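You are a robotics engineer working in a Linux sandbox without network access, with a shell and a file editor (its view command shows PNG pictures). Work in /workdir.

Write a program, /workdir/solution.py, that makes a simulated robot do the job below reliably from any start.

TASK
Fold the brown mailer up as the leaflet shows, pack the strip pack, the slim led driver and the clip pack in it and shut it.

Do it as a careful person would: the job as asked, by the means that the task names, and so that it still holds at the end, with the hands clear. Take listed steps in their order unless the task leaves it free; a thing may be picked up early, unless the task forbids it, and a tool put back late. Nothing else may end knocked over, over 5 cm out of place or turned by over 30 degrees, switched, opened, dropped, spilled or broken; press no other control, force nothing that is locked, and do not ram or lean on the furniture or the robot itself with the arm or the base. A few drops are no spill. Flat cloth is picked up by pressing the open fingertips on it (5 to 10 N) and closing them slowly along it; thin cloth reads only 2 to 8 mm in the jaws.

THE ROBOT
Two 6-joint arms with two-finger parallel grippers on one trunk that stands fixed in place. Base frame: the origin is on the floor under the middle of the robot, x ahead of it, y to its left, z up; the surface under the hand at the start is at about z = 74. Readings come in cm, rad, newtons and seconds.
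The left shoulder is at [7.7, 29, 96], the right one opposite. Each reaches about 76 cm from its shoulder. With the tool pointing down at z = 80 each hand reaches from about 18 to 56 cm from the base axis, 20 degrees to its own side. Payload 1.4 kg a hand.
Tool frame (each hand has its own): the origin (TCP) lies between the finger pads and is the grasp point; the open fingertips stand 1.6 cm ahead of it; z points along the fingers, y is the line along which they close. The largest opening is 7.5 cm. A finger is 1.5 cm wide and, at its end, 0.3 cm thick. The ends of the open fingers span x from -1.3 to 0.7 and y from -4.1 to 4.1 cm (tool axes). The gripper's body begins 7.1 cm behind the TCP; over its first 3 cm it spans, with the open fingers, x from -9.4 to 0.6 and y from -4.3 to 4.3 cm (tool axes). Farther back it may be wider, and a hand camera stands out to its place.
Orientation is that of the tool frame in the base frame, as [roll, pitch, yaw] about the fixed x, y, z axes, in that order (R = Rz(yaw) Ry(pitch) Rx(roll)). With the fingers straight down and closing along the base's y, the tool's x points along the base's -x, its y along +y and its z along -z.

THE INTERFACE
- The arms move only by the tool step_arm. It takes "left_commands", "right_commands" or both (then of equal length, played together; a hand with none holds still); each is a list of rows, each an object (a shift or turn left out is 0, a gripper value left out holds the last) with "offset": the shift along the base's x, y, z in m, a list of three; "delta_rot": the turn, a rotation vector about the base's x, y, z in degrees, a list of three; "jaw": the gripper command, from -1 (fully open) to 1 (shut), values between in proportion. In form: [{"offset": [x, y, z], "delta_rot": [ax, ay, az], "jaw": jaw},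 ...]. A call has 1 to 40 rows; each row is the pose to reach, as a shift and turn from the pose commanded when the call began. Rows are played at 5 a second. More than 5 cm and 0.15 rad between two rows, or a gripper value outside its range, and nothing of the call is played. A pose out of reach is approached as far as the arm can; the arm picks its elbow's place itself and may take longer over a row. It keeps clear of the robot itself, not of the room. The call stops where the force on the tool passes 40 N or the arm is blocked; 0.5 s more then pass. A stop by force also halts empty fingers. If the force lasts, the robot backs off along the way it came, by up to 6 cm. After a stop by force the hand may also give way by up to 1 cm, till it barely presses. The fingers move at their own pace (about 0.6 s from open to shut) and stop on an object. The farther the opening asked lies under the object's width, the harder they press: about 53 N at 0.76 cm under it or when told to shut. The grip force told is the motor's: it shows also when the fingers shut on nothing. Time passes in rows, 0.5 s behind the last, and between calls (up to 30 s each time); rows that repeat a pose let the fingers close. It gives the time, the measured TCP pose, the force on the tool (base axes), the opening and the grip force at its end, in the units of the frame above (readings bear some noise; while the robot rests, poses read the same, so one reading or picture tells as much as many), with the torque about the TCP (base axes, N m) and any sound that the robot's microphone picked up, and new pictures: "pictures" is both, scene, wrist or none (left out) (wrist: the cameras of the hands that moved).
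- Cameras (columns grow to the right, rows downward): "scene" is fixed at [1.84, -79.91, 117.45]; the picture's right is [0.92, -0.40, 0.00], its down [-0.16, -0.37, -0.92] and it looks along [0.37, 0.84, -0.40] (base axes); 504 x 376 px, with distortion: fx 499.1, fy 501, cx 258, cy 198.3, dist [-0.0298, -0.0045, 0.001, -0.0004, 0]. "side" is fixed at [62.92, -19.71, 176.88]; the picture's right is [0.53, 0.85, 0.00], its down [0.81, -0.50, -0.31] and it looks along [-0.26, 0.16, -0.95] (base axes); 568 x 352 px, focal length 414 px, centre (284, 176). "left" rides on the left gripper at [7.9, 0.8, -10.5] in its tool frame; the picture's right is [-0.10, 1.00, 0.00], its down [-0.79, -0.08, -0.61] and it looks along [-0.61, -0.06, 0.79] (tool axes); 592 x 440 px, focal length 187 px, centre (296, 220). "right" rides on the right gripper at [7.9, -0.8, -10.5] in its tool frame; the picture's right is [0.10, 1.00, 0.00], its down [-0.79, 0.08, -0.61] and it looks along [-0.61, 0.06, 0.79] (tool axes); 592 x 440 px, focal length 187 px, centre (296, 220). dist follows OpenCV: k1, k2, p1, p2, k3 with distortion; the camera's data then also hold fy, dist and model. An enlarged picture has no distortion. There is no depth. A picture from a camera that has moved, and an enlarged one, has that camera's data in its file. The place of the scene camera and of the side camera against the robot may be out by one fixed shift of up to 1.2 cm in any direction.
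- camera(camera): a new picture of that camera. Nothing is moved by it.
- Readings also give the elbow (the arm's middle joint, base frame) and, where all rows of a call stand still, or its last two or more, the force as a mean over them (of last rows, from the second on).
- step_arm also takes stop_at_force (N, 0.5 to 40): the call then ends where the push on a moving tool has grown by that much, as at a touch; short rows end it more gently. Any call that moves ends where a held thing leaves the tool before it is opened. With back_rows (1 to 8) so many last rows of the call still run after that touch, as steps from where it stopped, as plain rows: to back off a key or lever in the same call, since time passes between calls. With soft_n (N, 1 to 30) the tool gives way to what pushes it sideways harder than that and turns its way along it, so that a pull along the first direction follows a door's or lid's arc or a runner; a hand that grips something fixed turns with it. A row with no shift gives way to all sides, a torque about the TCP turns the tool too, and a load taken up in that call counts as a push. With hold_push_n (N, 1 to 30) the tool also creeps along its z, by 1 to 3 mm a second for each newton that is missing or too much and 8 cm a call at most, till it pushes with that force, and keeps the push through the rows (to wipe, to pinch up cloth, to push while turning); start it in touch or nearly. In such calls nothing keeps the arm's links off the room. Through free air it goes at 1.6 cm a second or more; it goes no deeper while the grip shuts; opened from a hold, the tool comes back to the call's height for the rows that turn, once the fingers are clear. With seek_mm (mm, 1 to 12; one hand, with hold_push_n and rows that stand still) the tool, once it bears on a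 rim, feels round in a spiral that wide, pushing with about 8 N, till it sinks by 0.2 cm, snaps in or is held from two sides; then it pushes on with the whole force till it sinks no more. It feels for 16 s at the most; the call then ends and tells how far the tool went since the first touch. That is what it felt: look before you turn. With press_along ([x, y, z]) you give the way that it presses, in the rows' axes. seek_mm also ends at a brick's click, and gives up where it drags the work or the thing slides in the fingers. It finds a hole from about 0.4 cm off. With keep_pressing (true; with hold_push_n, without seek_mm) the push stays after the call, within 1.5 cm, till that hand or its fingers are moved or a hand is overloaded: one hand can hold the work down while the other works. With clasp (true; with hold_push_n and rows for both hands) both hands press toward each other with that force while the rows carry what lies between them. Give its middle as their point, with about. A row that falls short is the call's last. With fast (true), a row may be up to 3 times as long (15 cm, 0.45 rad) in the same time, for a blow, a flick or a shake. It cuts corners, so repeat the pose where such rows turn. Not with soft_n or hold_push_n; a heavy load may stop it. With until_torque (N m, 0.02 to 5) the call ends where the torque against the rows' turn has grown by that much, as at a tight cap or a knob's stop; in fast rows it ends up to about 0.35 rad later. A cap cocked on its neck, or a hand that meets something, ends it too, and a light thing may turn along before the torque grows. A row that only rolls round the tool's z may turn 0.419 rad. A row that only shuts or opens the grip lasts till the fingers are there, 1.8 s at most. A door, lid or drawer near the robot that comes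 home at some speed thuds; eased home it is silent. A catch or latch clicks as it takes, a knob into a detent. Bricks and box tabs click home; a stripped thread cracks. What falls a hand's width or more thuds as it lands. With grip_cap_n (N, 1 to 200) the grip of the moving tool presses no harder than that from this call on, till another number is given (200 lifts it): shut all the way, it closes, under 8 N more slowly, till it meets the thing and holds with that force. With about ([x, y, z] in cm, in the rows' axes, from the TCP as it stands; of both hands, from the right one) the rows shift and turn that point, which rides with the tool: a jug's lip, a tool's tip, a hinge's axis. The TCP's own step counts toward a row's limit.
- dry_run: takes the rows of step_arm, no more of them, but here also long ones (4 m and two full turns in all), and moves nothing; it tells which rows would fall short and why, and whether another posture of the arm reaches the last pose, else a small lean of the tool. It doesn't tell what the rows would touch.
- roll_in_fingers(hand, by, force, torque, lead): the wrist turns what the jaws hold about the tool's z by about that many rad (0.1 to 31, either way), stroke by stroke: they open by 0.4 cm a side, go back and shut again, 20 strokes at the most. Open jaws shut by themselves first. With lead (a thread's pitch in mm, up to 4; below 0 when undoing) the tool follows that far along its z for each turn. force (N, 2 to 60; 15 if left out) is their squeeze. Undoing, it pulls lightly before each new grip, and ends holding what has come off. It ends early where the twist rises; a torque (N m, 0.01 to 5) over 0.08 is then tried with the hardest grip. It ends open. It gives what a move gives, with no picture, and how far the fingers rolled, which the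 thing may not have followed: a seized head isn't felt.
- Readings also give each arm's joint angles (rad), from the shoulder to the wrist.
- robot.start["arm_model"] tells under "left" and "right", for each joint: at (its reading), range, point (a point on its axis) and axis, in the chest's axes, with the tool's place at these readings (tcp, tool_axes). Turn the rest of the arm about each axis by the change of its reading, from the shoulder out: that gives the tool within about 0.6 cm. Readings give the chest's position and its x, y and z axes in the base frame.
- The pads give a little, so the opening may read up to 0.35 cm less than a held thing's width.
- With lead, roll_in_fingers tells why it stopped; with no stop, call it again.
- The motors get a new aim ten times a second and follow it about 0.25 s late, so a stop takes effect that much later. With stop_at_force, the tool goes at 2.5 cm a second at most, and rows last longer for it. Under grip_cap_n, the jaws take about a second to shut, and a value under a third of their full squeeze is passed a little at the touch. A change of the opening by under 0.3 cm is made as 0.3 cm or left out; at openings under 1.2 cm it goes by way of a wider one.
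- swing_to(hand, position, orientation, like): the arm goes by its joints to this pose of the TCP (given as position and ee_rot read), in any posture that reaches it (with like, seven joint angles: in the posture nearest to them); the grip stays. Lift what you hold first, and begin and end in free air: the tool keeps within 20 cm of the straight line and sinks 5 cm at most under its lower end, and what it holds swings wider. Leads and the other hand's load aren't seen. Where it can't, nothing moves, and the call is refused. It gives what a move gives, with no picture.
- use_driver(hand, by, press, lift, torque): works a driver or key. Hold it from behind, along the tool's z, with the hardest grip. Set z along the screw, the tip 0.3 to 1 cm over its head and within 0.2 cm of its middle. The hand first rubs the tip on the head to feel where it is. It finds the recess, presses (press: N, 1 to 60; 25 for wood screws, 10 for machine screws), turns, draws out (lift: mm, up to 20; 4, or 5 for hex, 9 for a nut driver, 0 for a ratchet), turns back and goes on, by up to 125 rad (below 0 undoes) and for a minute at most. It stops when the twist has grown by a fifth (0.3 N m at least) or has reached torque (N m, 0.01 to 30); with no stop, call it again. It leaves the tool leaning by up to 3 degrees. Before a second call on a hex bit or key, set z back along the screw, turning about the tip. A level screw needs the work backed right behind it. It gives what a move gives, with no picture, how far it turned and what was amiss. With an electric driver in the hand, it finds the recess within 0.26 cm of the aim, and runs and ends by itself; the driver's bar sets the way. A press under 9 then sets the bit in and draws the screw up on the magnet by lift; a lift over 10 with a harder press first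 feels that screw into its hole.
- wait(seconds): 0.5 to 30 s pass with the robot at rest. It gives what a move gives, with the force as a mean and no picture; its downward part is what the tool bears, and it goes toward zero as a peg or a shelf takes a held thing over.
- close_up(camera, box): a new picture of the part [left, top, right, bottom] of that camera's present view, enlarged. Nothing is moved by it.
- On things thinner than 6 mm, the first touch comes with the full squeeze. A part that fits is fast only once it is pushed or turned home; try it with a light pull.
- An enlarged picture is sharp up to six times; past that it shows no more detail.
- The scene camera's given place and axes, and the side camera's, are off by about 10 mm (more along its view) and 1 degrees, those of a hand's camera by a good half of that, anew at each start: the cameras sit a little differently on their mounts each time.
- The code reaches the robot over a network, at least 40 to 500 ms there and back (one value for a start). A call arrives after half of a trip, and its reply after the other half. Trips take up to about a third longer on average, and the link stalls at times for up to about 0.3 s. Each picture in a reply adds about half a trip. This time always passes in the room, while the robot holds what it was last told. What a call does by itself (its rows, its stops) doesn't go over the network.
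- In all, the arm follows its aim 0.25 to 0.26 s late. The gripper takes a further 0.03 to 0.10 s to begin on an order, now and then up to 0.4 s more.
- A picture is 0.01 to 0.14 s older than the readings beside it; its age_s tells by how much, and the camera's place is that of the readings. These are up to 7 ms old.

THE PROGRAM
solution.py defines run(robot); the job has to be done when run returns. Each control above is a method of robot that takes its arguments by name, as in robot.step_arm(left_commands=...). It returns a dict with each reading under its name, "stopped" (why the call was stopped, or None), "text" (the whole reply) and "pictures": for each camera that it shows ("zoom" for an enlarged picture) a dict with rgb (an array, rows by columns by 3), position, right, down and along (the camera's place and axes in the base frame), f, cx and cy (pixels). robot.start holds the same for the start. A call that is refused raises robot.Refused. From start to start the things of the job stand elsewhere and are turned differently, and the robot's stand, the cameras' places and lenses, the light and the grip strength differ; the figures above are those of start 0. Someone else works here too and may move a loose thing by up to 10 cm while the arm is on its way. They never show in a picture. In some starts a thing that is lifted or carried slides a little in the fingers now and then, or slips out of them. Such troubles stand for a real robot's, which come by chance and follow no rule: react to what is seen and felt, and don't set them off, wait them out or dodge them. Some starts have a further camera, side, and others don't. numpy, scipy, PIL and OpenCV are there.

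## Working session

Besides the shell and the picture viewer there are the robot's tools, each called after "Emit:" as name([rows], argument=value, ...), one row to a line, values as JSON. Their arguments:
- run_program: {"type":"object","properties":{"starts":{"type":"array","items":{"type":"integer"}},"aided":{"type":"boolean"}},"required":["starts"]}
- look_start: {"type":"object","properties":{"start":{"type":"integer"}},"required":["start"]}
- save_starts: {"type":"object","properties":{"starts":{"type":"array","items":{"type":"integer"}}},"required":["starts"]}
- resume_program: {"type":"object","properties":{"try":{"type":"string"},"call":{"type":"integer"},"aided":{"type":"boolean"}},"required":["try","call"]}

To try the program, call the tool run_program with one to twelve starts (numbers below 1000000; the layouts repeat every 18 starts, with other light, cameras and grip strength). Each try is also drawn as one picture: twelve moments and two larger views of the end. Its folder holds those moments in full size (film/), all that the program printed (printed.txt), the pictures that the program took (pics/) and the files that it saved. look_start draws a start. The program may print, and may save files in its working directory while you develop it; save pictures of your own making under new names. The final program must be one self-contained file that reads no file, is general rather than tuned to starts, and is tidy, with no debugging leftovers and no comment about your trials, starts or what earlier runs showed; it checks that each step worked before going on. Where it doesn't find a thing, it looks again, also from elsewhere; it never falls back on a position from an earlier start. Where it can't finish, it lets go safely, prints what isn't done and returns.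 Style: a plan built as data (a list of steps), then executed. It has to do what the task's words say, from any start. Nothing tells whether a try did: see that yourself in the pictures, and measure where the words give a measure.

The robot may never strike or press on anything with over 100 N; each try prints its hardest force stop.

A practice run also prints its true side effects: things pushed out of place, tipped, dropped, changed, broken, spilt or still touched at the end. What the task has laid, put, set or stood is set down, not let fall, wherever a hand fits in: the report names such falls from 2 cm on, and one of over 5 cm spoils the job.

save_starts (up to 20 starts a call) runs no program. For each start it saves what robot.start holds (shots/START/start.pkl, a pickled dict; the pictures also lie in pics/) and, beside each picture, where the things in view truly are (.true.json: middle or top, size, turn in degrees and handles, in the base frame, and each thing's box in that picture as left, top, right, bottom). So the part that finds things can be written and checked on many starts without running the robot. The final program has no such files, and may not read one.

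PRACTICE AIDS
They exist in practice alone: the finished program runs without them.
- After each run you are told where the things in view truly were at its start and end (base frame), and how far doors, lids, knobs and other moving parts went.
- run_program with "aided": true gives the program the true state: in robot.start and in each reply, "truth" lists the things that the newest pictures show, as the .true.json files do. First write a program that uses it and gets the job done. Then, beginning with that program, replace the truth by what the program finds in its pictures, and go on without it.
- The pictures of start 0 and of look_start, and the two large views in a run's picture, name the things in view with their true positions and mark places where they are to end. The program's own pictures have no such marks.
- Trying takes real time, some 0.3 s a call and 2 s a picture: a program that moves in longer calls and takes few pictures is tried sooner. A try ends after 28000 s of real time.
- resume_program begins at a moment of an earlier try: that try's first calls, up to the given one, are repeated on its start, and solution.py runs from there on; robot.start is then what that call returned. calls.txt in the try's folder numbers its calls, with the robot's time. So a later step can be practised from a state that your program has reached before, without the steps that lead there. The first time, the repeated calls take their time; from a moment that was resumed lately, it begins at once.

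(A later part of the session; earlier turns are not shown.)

```bash
cd /workdir && cat src/c_vision.py
```

```text
# ----------------------------------------------------------------------------------- seeing

CARD_HUE = 0.24
FINGER_CORNER = (0.42, 0.16, 1.6)  # the corner of a fingertip that the hand's camera sees foremost


class View:
    """A picture of a hand's camera, with its colours balanced on the grey gripper."""

    def __init__(self, picture):
        left, _, right = np.linalg.svd(np.stack([picture['right'], picture['down'], picture['along']], 1))
        self.pose = pose(picture['position'], left @ right)
        self.focus, self.centre = picture['f'], np.array([picture['cx'], picture['cy']]) - 0.5
        rgb = picture['rgb'].astype(np.float32)
        column = int(self.centre[0])
        grey = rgb[-35:, column - 25:column + 25].mean((0, 1))
        self.rgb = rgb * (grey.mean() / grey)
        self.light = self.rgb.mean(2)
        self.warmth = self.rgb[..., 0] - self.rgb[..., 2]
        self.hue = self.warmth / (self.light + 8)
        self.gripper = np.zeros_like(self.light)

    def pixels(self, points, camera=None):
        seen = apply(inverse(self.pose if camera is None else camera), points)
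        return self.focus * seen[..., :2] / np.maximum(seen[..., 2:], 0.5) + self.centre

    def on_level(self, pixels, height):
        rays = np.c_[(pixels - self.centre) / self.focus, np.ones(len(pixels))] @ self.pose[:3, :3].T
        return self.pose[:3, 3] + rays * ((height - self.pose[2, 3]) / np.minimum(rays[:, 2:], -0.05))

    def mark_gripper(self, hand_pose, width):
        """Notes which pixels the hand itself covers."""
        parts = [[(x, y, z) for x in (-9.6, 0.9) for y in (-4.7, 4.7) for z in (-6.2, -13)]]
        for sign in (-1, 1):
            parts.append([(x, sign * (width / 2 + y), z) for x, thick, z in (
                (-0.6, 0.4, 1.8), (0.8, 0.4, 1.8), (-9.6, 2.7, -5), (0.8, 2.7, -5), (0.8, 2.7, -6.6))
                for y in (-0.1, thick)])
        for part in parts:
            corners = self.pixels(apply(hand_pose, part)).round().astype(np.int32)
            cv2.fillConvexPoly(self.gripper, cv2.convexHull(corners), 1)


def sample(image, pixels):
    """An image's values at a table of pixel positions; not a number outside of it."""
    pixels = pixels.astype(np.float32)
    return cv2.remap(image, pixels[..., 0], pixels[..., 1], cv2.INTER_LINEAR, borderValue=np.nan)


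def draw_blank():
    """A map of the flat blank at 10 cells a cm: the number of the panel, or -1."""
    chart = np.full((700, 700), -1, np.int32)
    for number, (*_, outline) in enumerate(PANELS.values()):
        cv2.fillPoly(chart, [(outline[:, ::-1] * 10 + 350).round().astype(np.int32)], number)
    return chart


def trace_outlines():
    """Points half a cm apart round each panel: the panel's number, the point, the way out."""
    rows = []
    for number, (*_, outline) in enumerate(PANELS.values()):
        sense = np.sign(cv2.contourArea(outline.astype(np.float32), True))
        for start, end in zip(outline, np.roll(outline, -1, 0)):
            count, along = round(2 * np.linalg.norm(end - start)), unit(end - start)
            rows += [[number, *(start + (end - start) * (k + 0.5) / count), 0, sense * along[1], -sense * along[0], 0]
                     for k in range(count)]
    rows = np.array(rows)
    return rows[:, 0].astype(int), rows[:, 1:4], rows[:, 4:]


BLANK = draw_blank()
EDGE_PANEL, EDGE_POINT, EDGE_OUT = trace_outlines()
# For each crease, the edge points that turn with it.
TURNS_WITH = {name: EDGE_PANEL == number for number, name in enumerate(PANELS)}
for _name in reversed(PANELS):
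    if PANELS[_name][0]:
        TURNS_WITH[PANELS[_name][0]] = TURNS_WITH[PANELS[_name][0]] | TURNS_WITH[_name]


def panel_at(points):
    cells = np.clip(np.round(points[..., :2] * 10 + 350), 0, 699).astype(int)
    return BLANK[cells[..., 0], cells[..., 1]]


def first_hit(frames, eye, points):
    """Where the rays from the eye first meet a panel, as a share of the way to their points."""
    start = np.einsum('pij,pi->pj', frames[:, :3, :3], eye - frames[:, :3, 3])[:, None]
    rays = (points - eye) @ frames[:, :3, :3]
    share = -start[..., 2] / np.where(np.abs(rays[..., 2]) < 1e-6, 1e-6, rays[..., 2])
    hit = (share > 0) & (panel_at(start + share[..., None] * rays) == np.arange(len(frames))[:, None])
    return np.where(hit, share, np.inf).min(0)


class Contour:
    """The edges of the mailer that a camera should see against the room."""

    def __init__(self, view, camera, frames):
        eye, axes = camera[:3, 3], frames[EDGE_PANEL, :3, :3]
        points = np.einsum('nij,nj->ni', axes, EDGE_POINT) + frames[EDGE_PANEL, :3, 3]
        out, normal = np.einsum('nij,nj->ni', axes, EDGE_OUT), axes[..., 2]
        distance = np.linalg.norm(eye - points, axis=1)
        facing = np.sum((eye - points) * normal, 1) / distance
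        across = np.cross(points - eye, np.cross(normal, out))
        across *= (np.sign(np.sum(across * out, 1)) / np.linalg.norm(across, axis=1))[:, None]
        seen = (np.abs(facing) > 0.15) & (apply(inverse(camera), points)[:, 2] > 2)
        seen &= first_hit(frames, eye, points - 0.2 * out) > 0.99
        for gap in (0.3, 0.7):
            seen &= np.isinf(first_hit(frames, eye, points + gap * across))
        points = points + CARD / 2 * np.sign(facing)[:, None] * normal
        pixels = view.pixels(points, camera)
        seen &= sample(view.gripper, pixels[None])[0] == 0
        self.index, self.points, self.pixels = np.nonzero(seen)[0], points[seen], pixels[seen]
        along = view.pixels(self.points + 0.01 * np.cross(normal, out)[seen], camera) - self.pixels
        self.normals = along[:, ::-1] * [1, -1] / np.linalg.norm(along, axis=1, keepdims=True)
        outward = view.pixels(self.points + 0.01 * across[seen], camera) - self.pixels
        self.normals *= np.sign(np.sum(outward * self.normals, 1))[:, None]
        # How many pixels an edge moves outward for each cm that its point moves.
        slope = -np.sum(self.normals * (self.pixels - view.centre), 1)
        depth = apply(inverse(camera), self.points)[:, 2:]
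        self.gradient = np.c_[view.focus * self.normals, slope] / depth @ camera[:3, :3].T

    def turning(self, point, axis):
        return np.sum(self.gradient * np.cross(axis, self.points - point), 1)

    def search(self, view, reach):
        """How far outward the card ends in the picture at each point; not a number where it doesn't."""
        steps = np.arange(-np.ceil(reach.max()) - 3, np.ceil(reach.max()) + 3.1, 0.5)
        line = self.pixels[:, None] + steps[:, None] * self.normals[:, None]
        warmth, light, hue, gripper = (sample(image, line) for image in (view.warmth, view.light, view.hue, view.gripper))
        inner, outer, steps = np.s_[:, :-12], np.s_[:, 12:], steps[6:-6]
        fits = (hue[inner] > CARD_HUE) & (hue[outer] < hue[inner] - 0.17) & (light[outer] > 0.4 * light[inner])
        fits &= (gripper[outer] == 0) & (np.abs(steps) <= reach[:, None])
        drop = np.nan_to_num(warmth[:, 4:-8] - warmth[:, 8:-4])
        best = np.clip((fits * drop * np.exp(-0.5 * (steps / reach[:, None]) ** 2)).argmax(1), 1, len(steps) - 2)
        before, peak, after = (drop[np.arange(len(best)), best + k] for k in (-1, 0, 1))
        fine = np.clip(0.5 * (before - after) / np.minimum(before - 2 * peak + after, -1e-6), -0.5, 0.5)
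        return np.where(fits[np.arange(len(best)), best] & (peak > 7), steps[best] + fine / 2, np.nan)


class Fit:
    """The mailer's place and angles, and the cameras' poses, that bring its edges onto the pictures'."""

    def __init__(self, views, place, angles, doubts, shift, camera_doubt=(0.1, 0.004)):
        self.views, self.start = views, (place, angles)
        self.spread = np.r_[shift, shift, 3 * shift, [doubts.get(name, 0.3 if name == 'base' else 1) for name in PANELS],
                            np.tile(np.repeat(camera_doubt, 3), len(views))]
        self.set_state(np.zeros(len(self.spread)))
        for narrowing in (1, 1, 0.6, 0.4, 0.25, 0.15, 0.08, 0.04, 0):
            self.improve(narrowing)

    def set_state(self, state):
        self.state = state
        self.place = self.start[0] @ flat(*state[:3], 0)
        self.angles = {name: self.start[1][name] + change for name, change in zip(PANELS, state[3:])}
        self.cameras = [view.pose @ twist(six) for view, six in zip(self.views, state[3 + len(PANELS):].reshape(-1, 6))]

    def improve(self, narrowing):
        frames = np.array([self.place @ panel(name, self.angles) for name in PANELS])
        slopes, misses, reaches, self.contours = [np.zeros((0, len(self.state)))], [[]], [[]], []
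        for number, (view, camera) in enumerate(zip(self.views, self.cameras)):
            contour = Contour(view, camera, frames)
            if not len(contour.index):
                continue
            slope = np.zeros((len(contour.index), len(self.state)))
            slope[:, :2] = contour.gradient @ self.start[0][:3, :2]
            slope[:, 2] = contour.turning(self.place[:3, 3], np.radians(UP))
            for column, (name, (_, point, axis, _)), frame in zip(slope.T[3:], PANELS.items(), frames):
                column[:] = TURNS_WITH[name][contour.index] * contour.turning(
                    apply(frame, point), np.radians(frame[:3, :3] @ axis))
            first = 3 + len(PANELS) + 6 * number
            slope[:, first:first + 3] = -contour.gradient @ camera[:3, :3]
            slope[:, first + 3:first + 6] = -np.transpose([contour.turning(camera[:3, 3], axis) for axis in camera[:3, :3].T])
            reach = np.clip(2.5 * narrowing * np.linalg.norm(slope * self.spread, axis=1), 3, 45)
            contour.miss = contour.search(view, reach)
            found = np.isfinite(contour.miss)
            slopes.append(slope[found]), misses.append(contour.miss[found]), reaches.append(reach[found])
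            self.contours.append(contour)
        slope, miss, reach = np.concatenate(slopes), np.concatenate(misses), np.concatenate(reaches)
        change = np.zeros(len(self.state))
        for _ in range(4):
            weight = 1 / (1 + (5 * (miss - slope @ change) / reach) ** 2) / (reach / 3) ** 2
            self.information = slope.T @ (slope * weight[:, None]) + np.diag(self.spread ** -2)
            change = np.linalg.solve(self.information, slope.T @ (weight * miss) - self.state / self.spread ** 2)
        self.set_state(self.state + change)
        self.matches = int(np.sum(np.abs(miss - slope @ change) < 1.2))
        self.support = self.matches / max(1, sum(len(contour.index) for contour in self.contours))


def fit_mailer(views, place, angles, doubts, shift):
    """The best fit from all the guesses at the angles, and from farther afield if the mailer has been moved."""
    spread = {name: doubt for name, (_, doubt) in doubts.items()}
    starts = [{**angles, **dict(zip(doubts, guesses))}
              for guesses in product(*(np.atleast_1d(guess) for guess, _ in doubts.values()))]
    fit = max((Fit(views, place, start, spread, shift) for start in starts), key=lambda fit: fit.support)
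    if fit.support < 0.45:
        afield = max((Fit(views, place @ flat(u, v, yaw, 0), fit.start[1], spread, 2) for u, v, yaw in product(
            (-7, 0, 7), (-7, 0, 7), (-12, 0, 12))), key=lambda fit: fit.matches * fit.support)
        fit = afield if afield.support > 0.6 and afield.matches > 1.5 * fit.matches else fit
    return fit.place, {**angles, **{name: fit.angles[name] for name in doubts}}


def find_blank(views):
    """The rough place of the flat blank, and how well it matches."""
    grid = np.stack(np.meshgrid(np.arange(-20, 100.0), np.arange(-70, 70.0), [TABLE], indexing='ij'), -1)[:, :, 0]
    chart = 0
    for view in views:
        pixels = view.pixels(grid)
        known = (sample(view.gripper, pixels) == 0) & (apply(inverse(view.pose), grid)[..., 2] > 2)
        chart = chart + known * np.where(sample(view.hue, pixels) > CARD_HUE, 1, -1).astype(np.float32)
    cells = np.stack(np.meshgrid(np.arange(-36, 37), np.arange(-36, 37), [0], indexing='ij'), -1)[:, :, 0]
    best = (-np.inf,)
    for yaw in range(-180, 180, 3):
        shape = (panel_at(apply(flat(0, 0, -yaw), cells)) >= 0).astype(np.float32)
        template = 2 * shape - cv2.dilate(shape, np.ones((9, 9)))
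        _, score, _, (column, row) = cv2.minMaxLoc(cv2.matchTemplate(chart, template, cv2.TM_CCORR))
        best = max(best, (score / np.abs(template).sum() / len(views), *grid[row + 36, column + 36, :2], yaw))
    return flat(*best[1:]), best[0]


def find_fingertips(view, hand_pose, width):
    """The pixels of both fingertips, or None if they don't stand out."""
    found = []
    for sign in (-1, 1):
        corner = np.add(FINGER_CORNER, width / 2 * V) * [1, sign, 1]
        tip, root = view.pixels(apply(hand_pose, [corner, corner + [0, 0.2 * sign, -2.5]]))
        along = (root - tip) / 100
        across = along[::-1] * [-1, 1]
        patch = tip + np.arange(-110, 176)[:, None, None] * along + np.arange(-110, 110)[:, None] * across
        image = sample(view.light, patch)
        dark, light = np.percentile(image[-48:], 8), np.median(image[:95])
        if not light > 1.6 * dark + 10:
            return None
        _, labels = cv2.connectedComponents((image < (dark + light) / 2).astype(np.uint8))
        rows, columns = np.nonzero(labels == np.bincount(labels[-1][labels[-1] > 0], minlength=1).argmax())
        near = (rows > rows.min() + 4) & (rows < rows.min() + 12)
        if rows.min() == 0 or not near.any():
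            return None
        found.append(patch[rows.min(), round(columns[near].mean())])
    return np.array(found)


# Length, width and height; the colour channel that stands out on the thing, and by how much.
THINGS = {'strip pack': ((12.2, 3.2, 1.6), 2, 0.17), 'slim led driver': ((8.8, 3.8, 1.8), 1, 0.1),
          'clip pack': ((5.6, 4.2, 1.7), 0, 0.4)}
COMPASS = np.array([heading(azimuth)[:2] for azimuth in range(180, 540, 15)])


def corners_of(name, levels=(0, 1)):
    return np.array([(x, y, z) for x in (-0.5, 0.5) for y in (-0.5, 0.5) for z in levels]) * THINGS[name][0]


def coloured_corners(name):
    """The packs are coloured all round, the driver only by a patch at each end of its top."""
    return corners_of(name) if 'pack' in name else corners_of(name, (1,)) * [0.95, 0.61, 1]


def patches(view, name):
    """Lists of the largest outlines of a thing's colour: where it is full, then also where glare pales or parts it."""
    _, channel, full = THINGS[name]
    rgb = cv2.GaussianBlur(view.rgb, (0, 0), 0.6)
    lead = (rgb[..., channel] - np.delete(rgb, channel, 2).max(2)) / (view.light + 15)
    for share, gap in ((1, 1), (0.6, 1), (0.35, 1), (0.45, 15)):
        mask = cv2.morphologyEx((lead > share * full).astype(np.uint8), cv2.MORPH_CLOSE, np.ones((gap, gap)))
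        outlines, _ = cv2.findContours(mask, cv2.RETR_EXTERNAL, cv2.CHAIN_APPROX_NONE)
        yield sorted((outline[:, 0].astype(float) for outline in outlines if len(outline) > 7), key=len)[-20:]


def fit_thing(view, name, pixels, posed, first, ways=COMPASS, weights=0):
    """Poses a thing so that its colour reaches as far as the pixels do, each way. Gives the miss in cm, too."""
    def misses(state):
        reach = (view.pixels(apply(posed(state), coloured_corners(name))) @ ways.T).max(0)
        return np.r_[reach - (pixels @ ways.T).max(0) - 0.2, weights * state]

    fit = least_squares(misses, first, loss='soft_l1', x_scale='jac')
    scale = np.linalg.norm(posed(fit.x)[:3, 3] - view.pose[:3, 3]) / view.focus
    return scale * np.sqrt(np.mean(fit.fun[:len(ways)] ** 2)), fit.x


def find_thing(view, name, level=TABLE):
    """The pose of the middle of a thing's underside, or None if it isn't seen lying flat at that level."""
    size, best, least = np.ptp(coloured_corners(name), axis=0), None, 0.22
    for outlines in patches(view, name):
        for pair in combinations_with_replacement(outlines, 2):
            pixels = np.concatenate(pair)
            top = view.on_level(pixels, level + THINGS[name][0][2])
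            middle, sides, yaw = cv2.minAreaRect(top[:, :2].astype(np.float32))
            if 0.8 * size[0] < max(sides) < size[0] + 6.5 and 0.6 < min(sides) / size[1] < 2.2:
                for turn in (0, 90):
                    miss, state = fit_thing(view, name, pixels, lambda at: flat(*at, level), [*middle, yaw + turn])
                    if miss < least and np.linalg.norm(state[:2] - view.pose[:2, 3]) < 36:
                        best, least = flat(*state, level), miss
        if best is not None:
            return best
    return None


def find_slide(view, name, hand_pose, held):
    """How far a thing has slid and turned between the fingers, from its end that faces the camera."""
    def posed(state):
        return hand_pose @ slid(held, *state)

    fits = [fit_thing(view, name, pixels, posed, [0, 0], COMPASS[:13], np.array([1, 0.3]))
            for outlines in patches(view, name) for pixels in outlines if len(pixels) > 50]
    miss, state = min(fits, key=lambda fit: fit[0] + 0.04 * abs(fit[1][0]), default=(np.inf, None))
    return state if miss < 0.25 else None


def slid(held, shift, turn):
    """A thing's pose in the tool's frame, after it slid along the table and turned between the fingertips."""
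    thing = inverse(held)
    return hinge(np.array([0, 0, 1]), V, turn) @ shifted(thing, shift * np.cross(V, thing[:3, 2]))


def bare_table(view, points, besides):
    """Which of the points are seen to be bare table, apart from the body with the given corners."""
    colour, own = np.ptp(view.rgb, axis=2), np.zeros_like(view.light)
    cv2.fillConvexPoly(own, cv2.convexHull(view.pixels(besides).round().astype(np.int32)), 1)
    own = cv2.dilate(own, np.ones((15, 15)))
    light, colour, gripper, own = (sample(image, view.pixels(points)) for image in (view.light, colour, view.gripper, own))
    usual = np.median(light[(gripper == 0) & (own == 0) & (colour < 0.2 * light)])
    return (own > 0) | (gripper == 0) & (np.abs(light - usual) < 0.35 * usual) & (colour < 0.2 * usual)
```

```bash
cd /workdir && cat src/d_job.py src/d_setup.py src/e_poses.py
```

```text
# ------------------------------------------------------------------------- moving the hands

OPEN = 7.5


class Job:
    """The robot's two hands, and what is known of the mailer and the things to pack."""

    def __init__(self, robot):
        self.robot, self.reading = robot, robot.start
        self.aims = {hand: self.read(hand) for hand in SIDE}
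        self.arms = {hand: Arm(hand, inverse(self.read(hand)) @ View(robot.start['pictures'][hand]).pose)
                     for hand in SIDE}
        self.place = flat(35, 0, 0)
        self.angles = dict.fromkeys(PANELS, 0.0)
        self.things, self.packed = {}, set()
        self.first_hand = 'left'
        self.heard = ''

    def call(self, control, **arguments):
        reply = getattr(self.robot, control)(**arguments)
        if 'left_position' in reply:
            self.reading = reply
        self.heard += ' '.join(re.findall('heard: (.*)', reply['text']))
        return reply

    def read(self, hand):
        axes = Rotation.from_euler('xyz', self.reading[hand + '_ee_rot']).as_matrix()
        return pose(self.reading[hand + '_position'], axes)

    def width(self, hand):
        return self.reading[hand + '_width']

    def to_room(self, hand, frame):
        return self.place @ mirrored(hand, frame)

    def from_room(self, hand, frame):
        return mirrored(hand, inverse(self.place) @ frame)

    def true(self, hand):
        return self.arms[hand].true(self.read(hand))

    def at(self, hand):
        return self.from_room(hand, self.true(hand))

    def aim(self, hand):
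        return self.from_room(hand, self.arms[hand].true(self.aims[hand]))

    def margin(self, hand, poses):
        return min(self.arms[hand].margin(self.to_room(hand, frame)) for frame in poses)

    def pushing(self, hand, frame, force, part=FINGER_END):
        """The aim that makes a part of the tool exert a force when the tool is at this pose."""
        mirror = np.array([1, SIDE[hand], 1])
        force = self.place[:3, :3] @ (mirror * force)
        return self.from_room(hand, self.arms[hand].sprung(self.to_room(hand, frame), force, mirror * part))

    def command(self, hand, frame):
        aim = self.aims[hand]
        return {'offset': ((frame[:3, 3] - aim[:3, 3]) / 100).tolist(),
                'delta_rot': np.degrees(rotation_vector(frame[:3, :3] @ aim[:3, :3].T)).tolist()}

    def play(self, rows, widths, **options):
        """Plays rows of poses as the robot reads them. Tells whether it stopped at a touch."""
        hitches = 0
        while any(rows.values()):
            commands = {}
            for hand, way in rows.items():
                commands[hand + '_commands'] = [self.command(hand, frame) for frame in way[:40]]
                for row, width in zip(commands[hand + '_commands'], widths.get(hand, [])):
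                    row['jaw'] = float(np.clip(1 - 2 * width / OPEN, -1, 1))
            reply = self.call('step_arm', **commands, **options)
            stopped = reply['stopped'] or ''
            short = re.search(r'out of reach.*?row (\d+) \((.*?short by ([\d.]+) cm and ([\d.]+) rad)', reply['text'])
            hitches += bool(stopped or short)
            if 'now the measured one' in stopped:
                count = len(next(iter(rows.values())))
                rows = {hand: rows.get(hand, [self.aims[hand]] * count) for hand in SIDE}
            self.aims.update({hand: self.read(hand) if stopped or short else way[:40][-1]
                              for hand, way in rows.items()})
            if not stopped and not short:
                done = 40
            elif 'as much as was asked' in stopped:
                return True
            elif 'left the tool' in stopped and hitches < 20:
                done = int(re.search(r'row (\d+)', stopped).group(1)) - 1
            elif not stopped and float(short.group(3)) < 2.5 and float(short.group(4)) < 0.12 and hitches < 8:
                done = int(short.group(1))
            else:
                raise Trouble(stopped or short.group(2))
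            bridge, _ = self.lay_out({hand: way[done:done + 1] for hand, way in rows.items()}, 4)
            widths = {hand: [*np.repeat(way[done:done + 1], len(bridge[hand])), *way[done + 1:]]
                      for hand, way in widths.items()}
            rows = {hand: bridge[hand] + way[done + 1:] for hand, way in rows.items()}
        return False

    def lay_out(self, ways, step):
        """Rows from the present aims through the ways' poses, and the row at which each is reached."""
        rows, last, marks = {hand: [] for hand in ways}, dict(self.aims), []
        for goals in zip(*ways.values()):
            count = 1
            for hand, goal in zip(ways, goals):
                axes = [self.arms[hand].between(last[hand], goal, share)[:3, :3] for share in np.linspace(0, 1, 7)]
                turn = 6 * max(np.linalg.norm(rotation_vector(b @ a.T)) for a, b in zip(axes, axes[1:]))
                distance = np.linalg.norm(goal[:3, 3] - last[hand][:3, 3])
                count = max(count, int(np.ceil(max(distance / step, turn / 0.12) - 1e-6)))
            for hand, goal in zip(ways, goals):
                rows[hand] += [self.arms[hand].between(last[hand], goal, (k + 1) / count) for k in range(count)]
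                last[hand] = goal
            marks.append(len(rows[hand]) - 1)
        return rows, marks

    def reaches(self, hand, way):
        """Whether the robot would follow a way of true poses in the room."""
        rows = self.lay_out({hand: [self.arms[hand].told(frame) for frame in way]}, 4)[0][hand]
        commands = [self.command(hand, frame) for frame in rows[::-1 - len(rows) // 40][::-1]]
        return 'fall short' not in self.call('dry_run', **{hand + '_commands': commands})['text']

    def travel(self, ways, widths=None, step=2.5, hold=0, **options):
        """Leads hands through true poses in the room; a width is one for all poses or one for each."""
        ways = {hand: [self.arms[hand].told(frame) for frame in np.reshape(way, (-1, 4, 4))]
                for hand, way in ways.items()}
        rows, marks = self.lay_out(ways, step)
        rows = {hand: way + way[-1:] * hold for hand, way in rows.items()}
        widths = {hand: np.interp(np.arange(len(rows[hand])), marks, np.broadcast_to(width, len(marks)))
                  for hand, width in (widths or {}).items() if width is not None}
        return self.play(rows, widths, **options)

    def move_both(self, ways, widths=None, **options):
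        return self.travel({hand: self.to_room(hand, np.array(way)) for hand, way in ways.items()},
                           widths, **options)

    def move(self, hand, way, width=None, **options):
        return self.move_both({hand: way}, {hand: width}, **options)

    def grip(self, hand, frame, low=0.1, high=0.8):
        """Shuts the fingers at a pose, anew if they stop short of a firm grip. Tells whether they hold card."""
        self.move(hand, frame, 0, step=1, hold=2)
        for _ in range(3):
            if self.reading[hand + '_grasp_force'] < 25:
                self.move(hand, frame, self.width(hand) + 0.35, hold=1)
                self.move(hand, frame, 0, hold=2)
        return low < self.width(hand) < high

    def let_go(self, hand, width=3, back=7):
        here = self.at(hand)
        self.move(hand, here, width, hold=2)
        self.move(hand, backed(here, back), step=3)

    def skim(self, hand, way):
        """Leads the fingers low over the table; a little higher if they catch on it."""
        for height in (0, 0.4, 0.8):
            if not self.move(hand, [shifted(frame, height * UP) for frame in way], step=1.2, stop_at_force=16):
                return

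    def bear_down(self, hand, frame, force):
        """Aims ever lower under a pose till the hand presses that hard."""
        free = self.reading[hand + '_force'][2]
        for depth in np.arange(0.25, 1.7, 0.2):
            self.move(hand, shifted(frame, -depth * UP), step=1, hold=1)
            if self.reading[hand + '_force'][2] > free + force:
                return

    def settle(self, hand, frame):
        """Aims beyond a pose by what the hand lags behind; the aim's height is the pose's."""
        here, aim = self.at(hand), self.aim(hand)
        position = aim[:3, 3] + frame[:3, 3] - here[:3, 3]
        position[2] = frame[2, 3]
        self.move(hand, pose(position, frame[:3, :3] @ here[:3, :3].T @ aim[:3, :3]), step=0.6, hold=1)

    def look(self, doubts=None, shift=1.0):
        """Measures the mailer's place, doubtful by shift, and the angles named: name -> (guesses, doubt)."""
        views = [self.view(hand) for hand in SIDE]
        self.place, self.angles = fit_mailer(views, self.place, self.angles, doubts or {}, shift)

    def view(self, hand):
        picture = self.call('camera', camera=hand)['pictures'][hand]
        view, arm = View(picture), self.arms[hand]
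        view.pose = self.true(hand) @ arm.mount
        view.mark_gripper(self.true(hand), self.width(hand))
        return view


# ---------------------------------------------------------- finding the blank, calibrating

# From the middle of the blank: ahead, outward, up; azimuth and tilt of the fingers; roll.
CALIBRATION_POSES = ((0, 14, 16, 0, 10, 0), (6, 12, 9, -50, 35, 60), (-2, 17, 7, -80, 40, -50),
                     (8, 14, 14, -20, 25, -60), (2, 13, 8, -10, 5, 60), (10, 17, 11, -60, 45, 10),
                     (0, 10, 6, -40, 20, -10))


def look_for_blank(job):
    for x, y in ((34, 14), (42, 22), (30, 26)):
        job.travel({hand: mirrored(hand, tool([x, y, TABLE + 22], -UP, -U)) for hand in SIDE},
                   dict.fromkeys(SIDE, OPEN), step=4, hold=1)
        job.place, score = find_blank([job.view(hand) for hand in SIDE])
        if score > 0.45:
            return
    raise Trouble('the blank was not found')


def typical(samples, near=0.008):
    """The sample that most others lie near to."""
    return min(samples, key=lambda one: sum(min(np.abs(one - other).max(), near) for other in samples))


def solve_errors(job, cameras, fingertips):
    """Fits both arms' errors and the blank's place to the camera poses and fingertips that were seen."""
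    start = job.place

    def misses(state):
        job.place = start @ flat(*state[36:], 0)
        for arm, errors in zip(job.arms.values(), state[:36].reshape(2, 18)):
            arm.set_errors(errors)
        views = []
        for arm, joints, camera, weight in cameras:
            error = inverse(job.place @ camera) @ arm.true_at(joints) @ arm.mount
            views.append(weight @ np.r_[error[:3, 3], rotation_vector(error[:3, :3])])
        return views

    def costs(state):
        terms = [miss / (1 + miss @ miss / 40) ** 0.25 for miss in misses(state)]
        for hand, rays in fingertips.items():
            corners = np.add(FINGER_CORNER, job.width(hand) / 2 * V) * [[1, -1, 1], [1, 1, 1]]
            tips = apply(inverse(job.arms[hand].mount), corners)
            terms.append((tips[:, :2] / tips[:, 2:] - typical(rays)).ravel() / 0.0006)
        return np.concatenate(terms + [state / np.r_[Arm.SPREAD, Arm.SPREAD, 10, 10, 30]])

    first = np.concatenate([arm.errors for arm in job.arms.values()] + [np.zeros(3)])
    return np.linalg.norm(np.reshape(misses(least_squares(costs, first, max_nfev=8).x), (-1, 6)), axis=1)


def calibrate(job):
    """Views of the flat blank from many postures tell where hands and cameras truly are."""
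    for _ in range(3):
        look_for_blank(job)
        middle = flat(np.clip(job.place[0, 3], 33, 40), job.place[1, 3] / 2, 0)
        cameras, fingertips = [], {}
        for u, v, z, azimuth, tilt, roll in CALIBRATION_POSES:
            axes = hinge(np.zeros(3), heading(azimuth - 90), tilt) @ flat(0, 0, roll, 0) @ tool(UP, -UP, -U)
            job.travel({hand: middle @ mirrored(hand, pose([u, v, z], axes[:3, :3])) for hand in SIDE}, step=4, hold=2)
            for hand, arm in job.arms.items():
                view = job.view(hand)
                fit = Fit([view], job.place, job.angles, dict.fromkeys(PANELS, 0.01), 0.001, (1.5, 0.07))
                if fit.matches > 100 and fit.support > 0.6:
                    doubt = np.linalg.inv(fit.information[-6:, -6:]) + np.diag(np.repeat([0.05, 0.003], 3) ** 2)
                    cameras.append((arm, arm.joints(job.read(hand)), inverse(job.place) @ fit.cameras[0],
                                    np.linalg.cholesky(np.linalg.inv(doubt)).T))
                tips = find_fingertips(view, job.true(hand), job.width(hand))
                if tips is not None:
                    fingertips.setdefault(hand, []).append((tips - view.centre) / view.focus)
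            misses = solve_errors(job, cameras, fingertips)
        if np.sum(misses < 8) >= 12:
            return
    raise Trouble('the views of the blank did not agree')


# ----------------------------------------------------------------------- poses of the hands

LOOKOUT = tool([-7, 15, 21], lean(-62, 38), -U)
ASIDE = shifted(LOOKOUT, 8 * V)


def finger(which, width):
    """The end of one finger, on the side of the tool's y that is given by the sign."""
    return np.array([0.08, which * width / 2, 1.6])


def ear_panel(wall, wall_angle, ear_angle):
    return panel(f'left {wall} ear', {wall: wall_angle, f'left {wall} ear': ear_angle})


def holder(height):
    """Shut fingers that hold the flat blank down."""
    return tool([8, 3, height], lean(-50, 18), V)


def on_ear(ear, reach, tilt=12, skew=0, width=4):
    """The lower of two open fingers at the back ear of the flat blank."""
    point = apply(ear_panel('back', 0, ear), [9.3, EAR_V + reach, -CARD / 2])
    return tool(point, lean(-90 - skew, tilt), heading(180 - skew), finger(1, width))


def low_grip(wall, ear, slant=22):
    """A grip on a back ear that is possible while its wall is low."""
    return ear_panel('back', wall, ear) @ tool([9, EAR_V + 2.1, 0], heading(-90 - slant), -U)


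def high_grip(wall, ear):
    """A grip on a back ear that is possible once its wall is steep."""
    return ear_panel('back', wall, ear) @ tool([9.6, EAR_V + 2.1, 0], heading(-136), U)


def clamp(wall=90):
    """A grip on the front wall over its top edge."""
    return panel('front', {'front': wall}) @ tool([-10.1, 6, 0], heading(-33), V, TCP)


def scoop(wall, u, height, width):
    """The clamp's attitude, with its lower fingertip at a given place."""
    axes = clamp(wall)[:3, :3]
    return pose([u, 5.2, height] - axes @ finger(-np.sign(axes[2, 1]), width), axes)


# By the ear's angle: azimuth and tilt of the fingers, azimuth of the camera, height on the wall.
EAR_SWEEP = {'back': {-30: (-90, 38, 200, 2.4), 20: (-90, 38, 215, 2.2), 60: (-88, 36, 242, 1.6),
                      100: (-65, 33, 250, 1.4), 135: (-54, 35, 258, 1.4), 165: (-41, 41, 258, 1.4)},
             'front': {-30: (-70, 34, 240, 2.2), 20: (-70, 34, 240, 2.0), 60: (-80, 32, 250, 1.6),
                       100: (-86, 27, 255, 1.4), 135: (-92, 27, 255, 1.4), 165: (-100, 25, 255, 1.4)}}


def ear_sweep(wall, wall_angle, ear):
    """Shut fingers behind an ear, and the way they push it."""
    table = EAR_SWEEP[wall]
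    azimuth, tilt, camera, height = (np.interp(ear, list(table), column) for column in zip(*table.values()))
    frame = ear_panel(wall, wall_angle, ear)
    point = apply(frame, [(BASE_U + height) * (1 if wall == 'back' else -1), EAR_V + 4.5, -0.35])
    return tool(point, lean(azimuth, tilt), heading(camera)), frame[:3, 2]


def behind_lid(wall):
    """Shut fingers behind the upper corner of the lid, which stands in line with the back wall."""
    return tool(apply(panel('lid', {'back': wall}), [23.2, 7.2, -0.14]), lean(-82, 62), -U, (0.7, 0, 1.6))


BOTH_EARS = tool([0.45, EAR_V, 1.2], lean(0, 35), -U)


def astride(height, u=-1, tilt=26):
    """The fingers on either side of a side wall."""
    return tool([u, 9.5, height], lean(0, tilt), -U)


def side_tool(point, tilt, part):
    """The fingers close along v and are tilted inward."""
    return tool(point, cos(26) * lean(-90, tilt) + sin(26) * U, -U, part)


def roller(outer, fold, tilt, width):
    """One finger on the inner wall, which is folded so far from the outer one; and the way it pushes."""
    frame = panel('left inner', {'left outer': outer, 'left top': fold / 2, 'left inner': fold / 2})
    return side_tool(apply(frame, [-1.5, INNER_V + 4, -0.2]), tilt, (0.3, -width / 2 - 0.05, 1.6)), frame[:3, 2]


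def under_side(v, height):
    """Shut fingers on their way under the edge of a side."""
    return side_tool([-2.5, v, height], np.interp(v, [22, 26], [50, 36]), FINGER_END)


ROUND_SIDE = [under_side(26, 14), under_side(26, 6), roller(18, 0, 50, 0)[0]]


def roller_span(fold):
    """The tilt and width that put the roller's other finger on the upright outer wall."""
    tilt = min(50, 90 - fold / 2)
    inner = apply(roller(90, fold, tilt, 0)[0], (0.3, -0.05, 1.6))
    return tilt, min(7.4, (10.05 - inner[1]) / cos(tilt))


def squeezer(tilt, width, height):
    """The outer finger low on the outer wall."""
    return side_tool([-1.5, 10.02, height], tilt, (0.3, width / 2, 1.6))


def lid_grip(back):
    """A grip on the upright lid and its flat wing."""
    return tool(apply(panel('lid', {'back': back}), [LID_U + 8, 6.7, 0]), lean(-90, 52), UP)


def wing_roller(back, wing, gap):
    """One finger on the wing, the other a gap behind the lid: pose, width and the way it pushes."""
    angles = {'back': back, 'left wing': wing}
    frame = panel('left wing', angles)
    point = apply(frame, [LID_U + 6.3, WING_V + 4.5, -CARD / 2 - 0.22 * max(0, cos(wing))])
    rear = apply(panel('lid', angles), [LID_U + 6.3, 0, -CARD / 2])[0] + gap
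    width = max(0, rear - point[0])
    return tool(point + width / 2 * U, lean(-94, 52), UP), width, frame[:3, 2]


def tuck_sweep(back, tuck):
    """Shut fingers behind the tuck flap of the upright lid, and the way they push it."""
    frame = panel('tuck', {'back': back, 'tuck': tuck})
    part = (np.interp(tuck, [60, 120], [0.65, 0.1]), 0, 1.6)
    return tool(apply(frame, [TUCK_U + 4.6, 0, -CARD / 2]), lean(-75, 45), -U, part), frame[:3, 2]


def cross_tool(point, tilt, slant, part):
    """The fingers close along u; they are tilted toward the lid and slanted inward."""
    return tool(point, cos(slant) * lean(0, tilt) - sin(slant) * V, V, part)


def nudger(u, height, v=0):
    """Shut fingers in the box, tilted so as to pass between the front wall and the lid."""
    tilt = np.interp(u, [-1.1, 1, 2.3, 4.4], [9, 15, 20, 26])
    return cross_tool([u, v, height], tilt, 15 - 2 * min(v, 0), FINGER_END)


PEEK = cross_tool([0, -4, 10], 12, 0, FINGER_END)


def lid_cup(lid, tuck, tilt, slack):
    """One finger on the tuck flap, the other on the lid or some slack off it: pose and width."""
    angles = {'back': 90, 'lid': lid, 'tuck': tuck}
    point, top = apply(panel('tuck', angles), [TUCK_U + 4, -3, -CARD / 2]), panel('lid', angles)
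    width = (apply(top, [LID_U, 0, -CARD / 2]) - point) @ top[:3, 2] / (lean(0, tilt + 90) @ top[:3, 2]) + slack
    return cross_tool(point, tilt, np.interp(lid, [0, 40], [45, 22]), finger(-1, width)), width


def lid_press(lid, tilt, width):
    """The rear finger on the lid."""
    point = apply(panel('lid', {'back': 90, 'lid': lid}), [LID_U + 7.5, -3, -CARD / 2])
    return cross_tool(point, tilt, 22, finger(1, width))


def backstop(gap):
    """Shut fingers behind the back wall."""
    return tool([6.04 + gap, 1.5, 4], lean(-90, 62), -U, (0.65, 0, 1.6))
```

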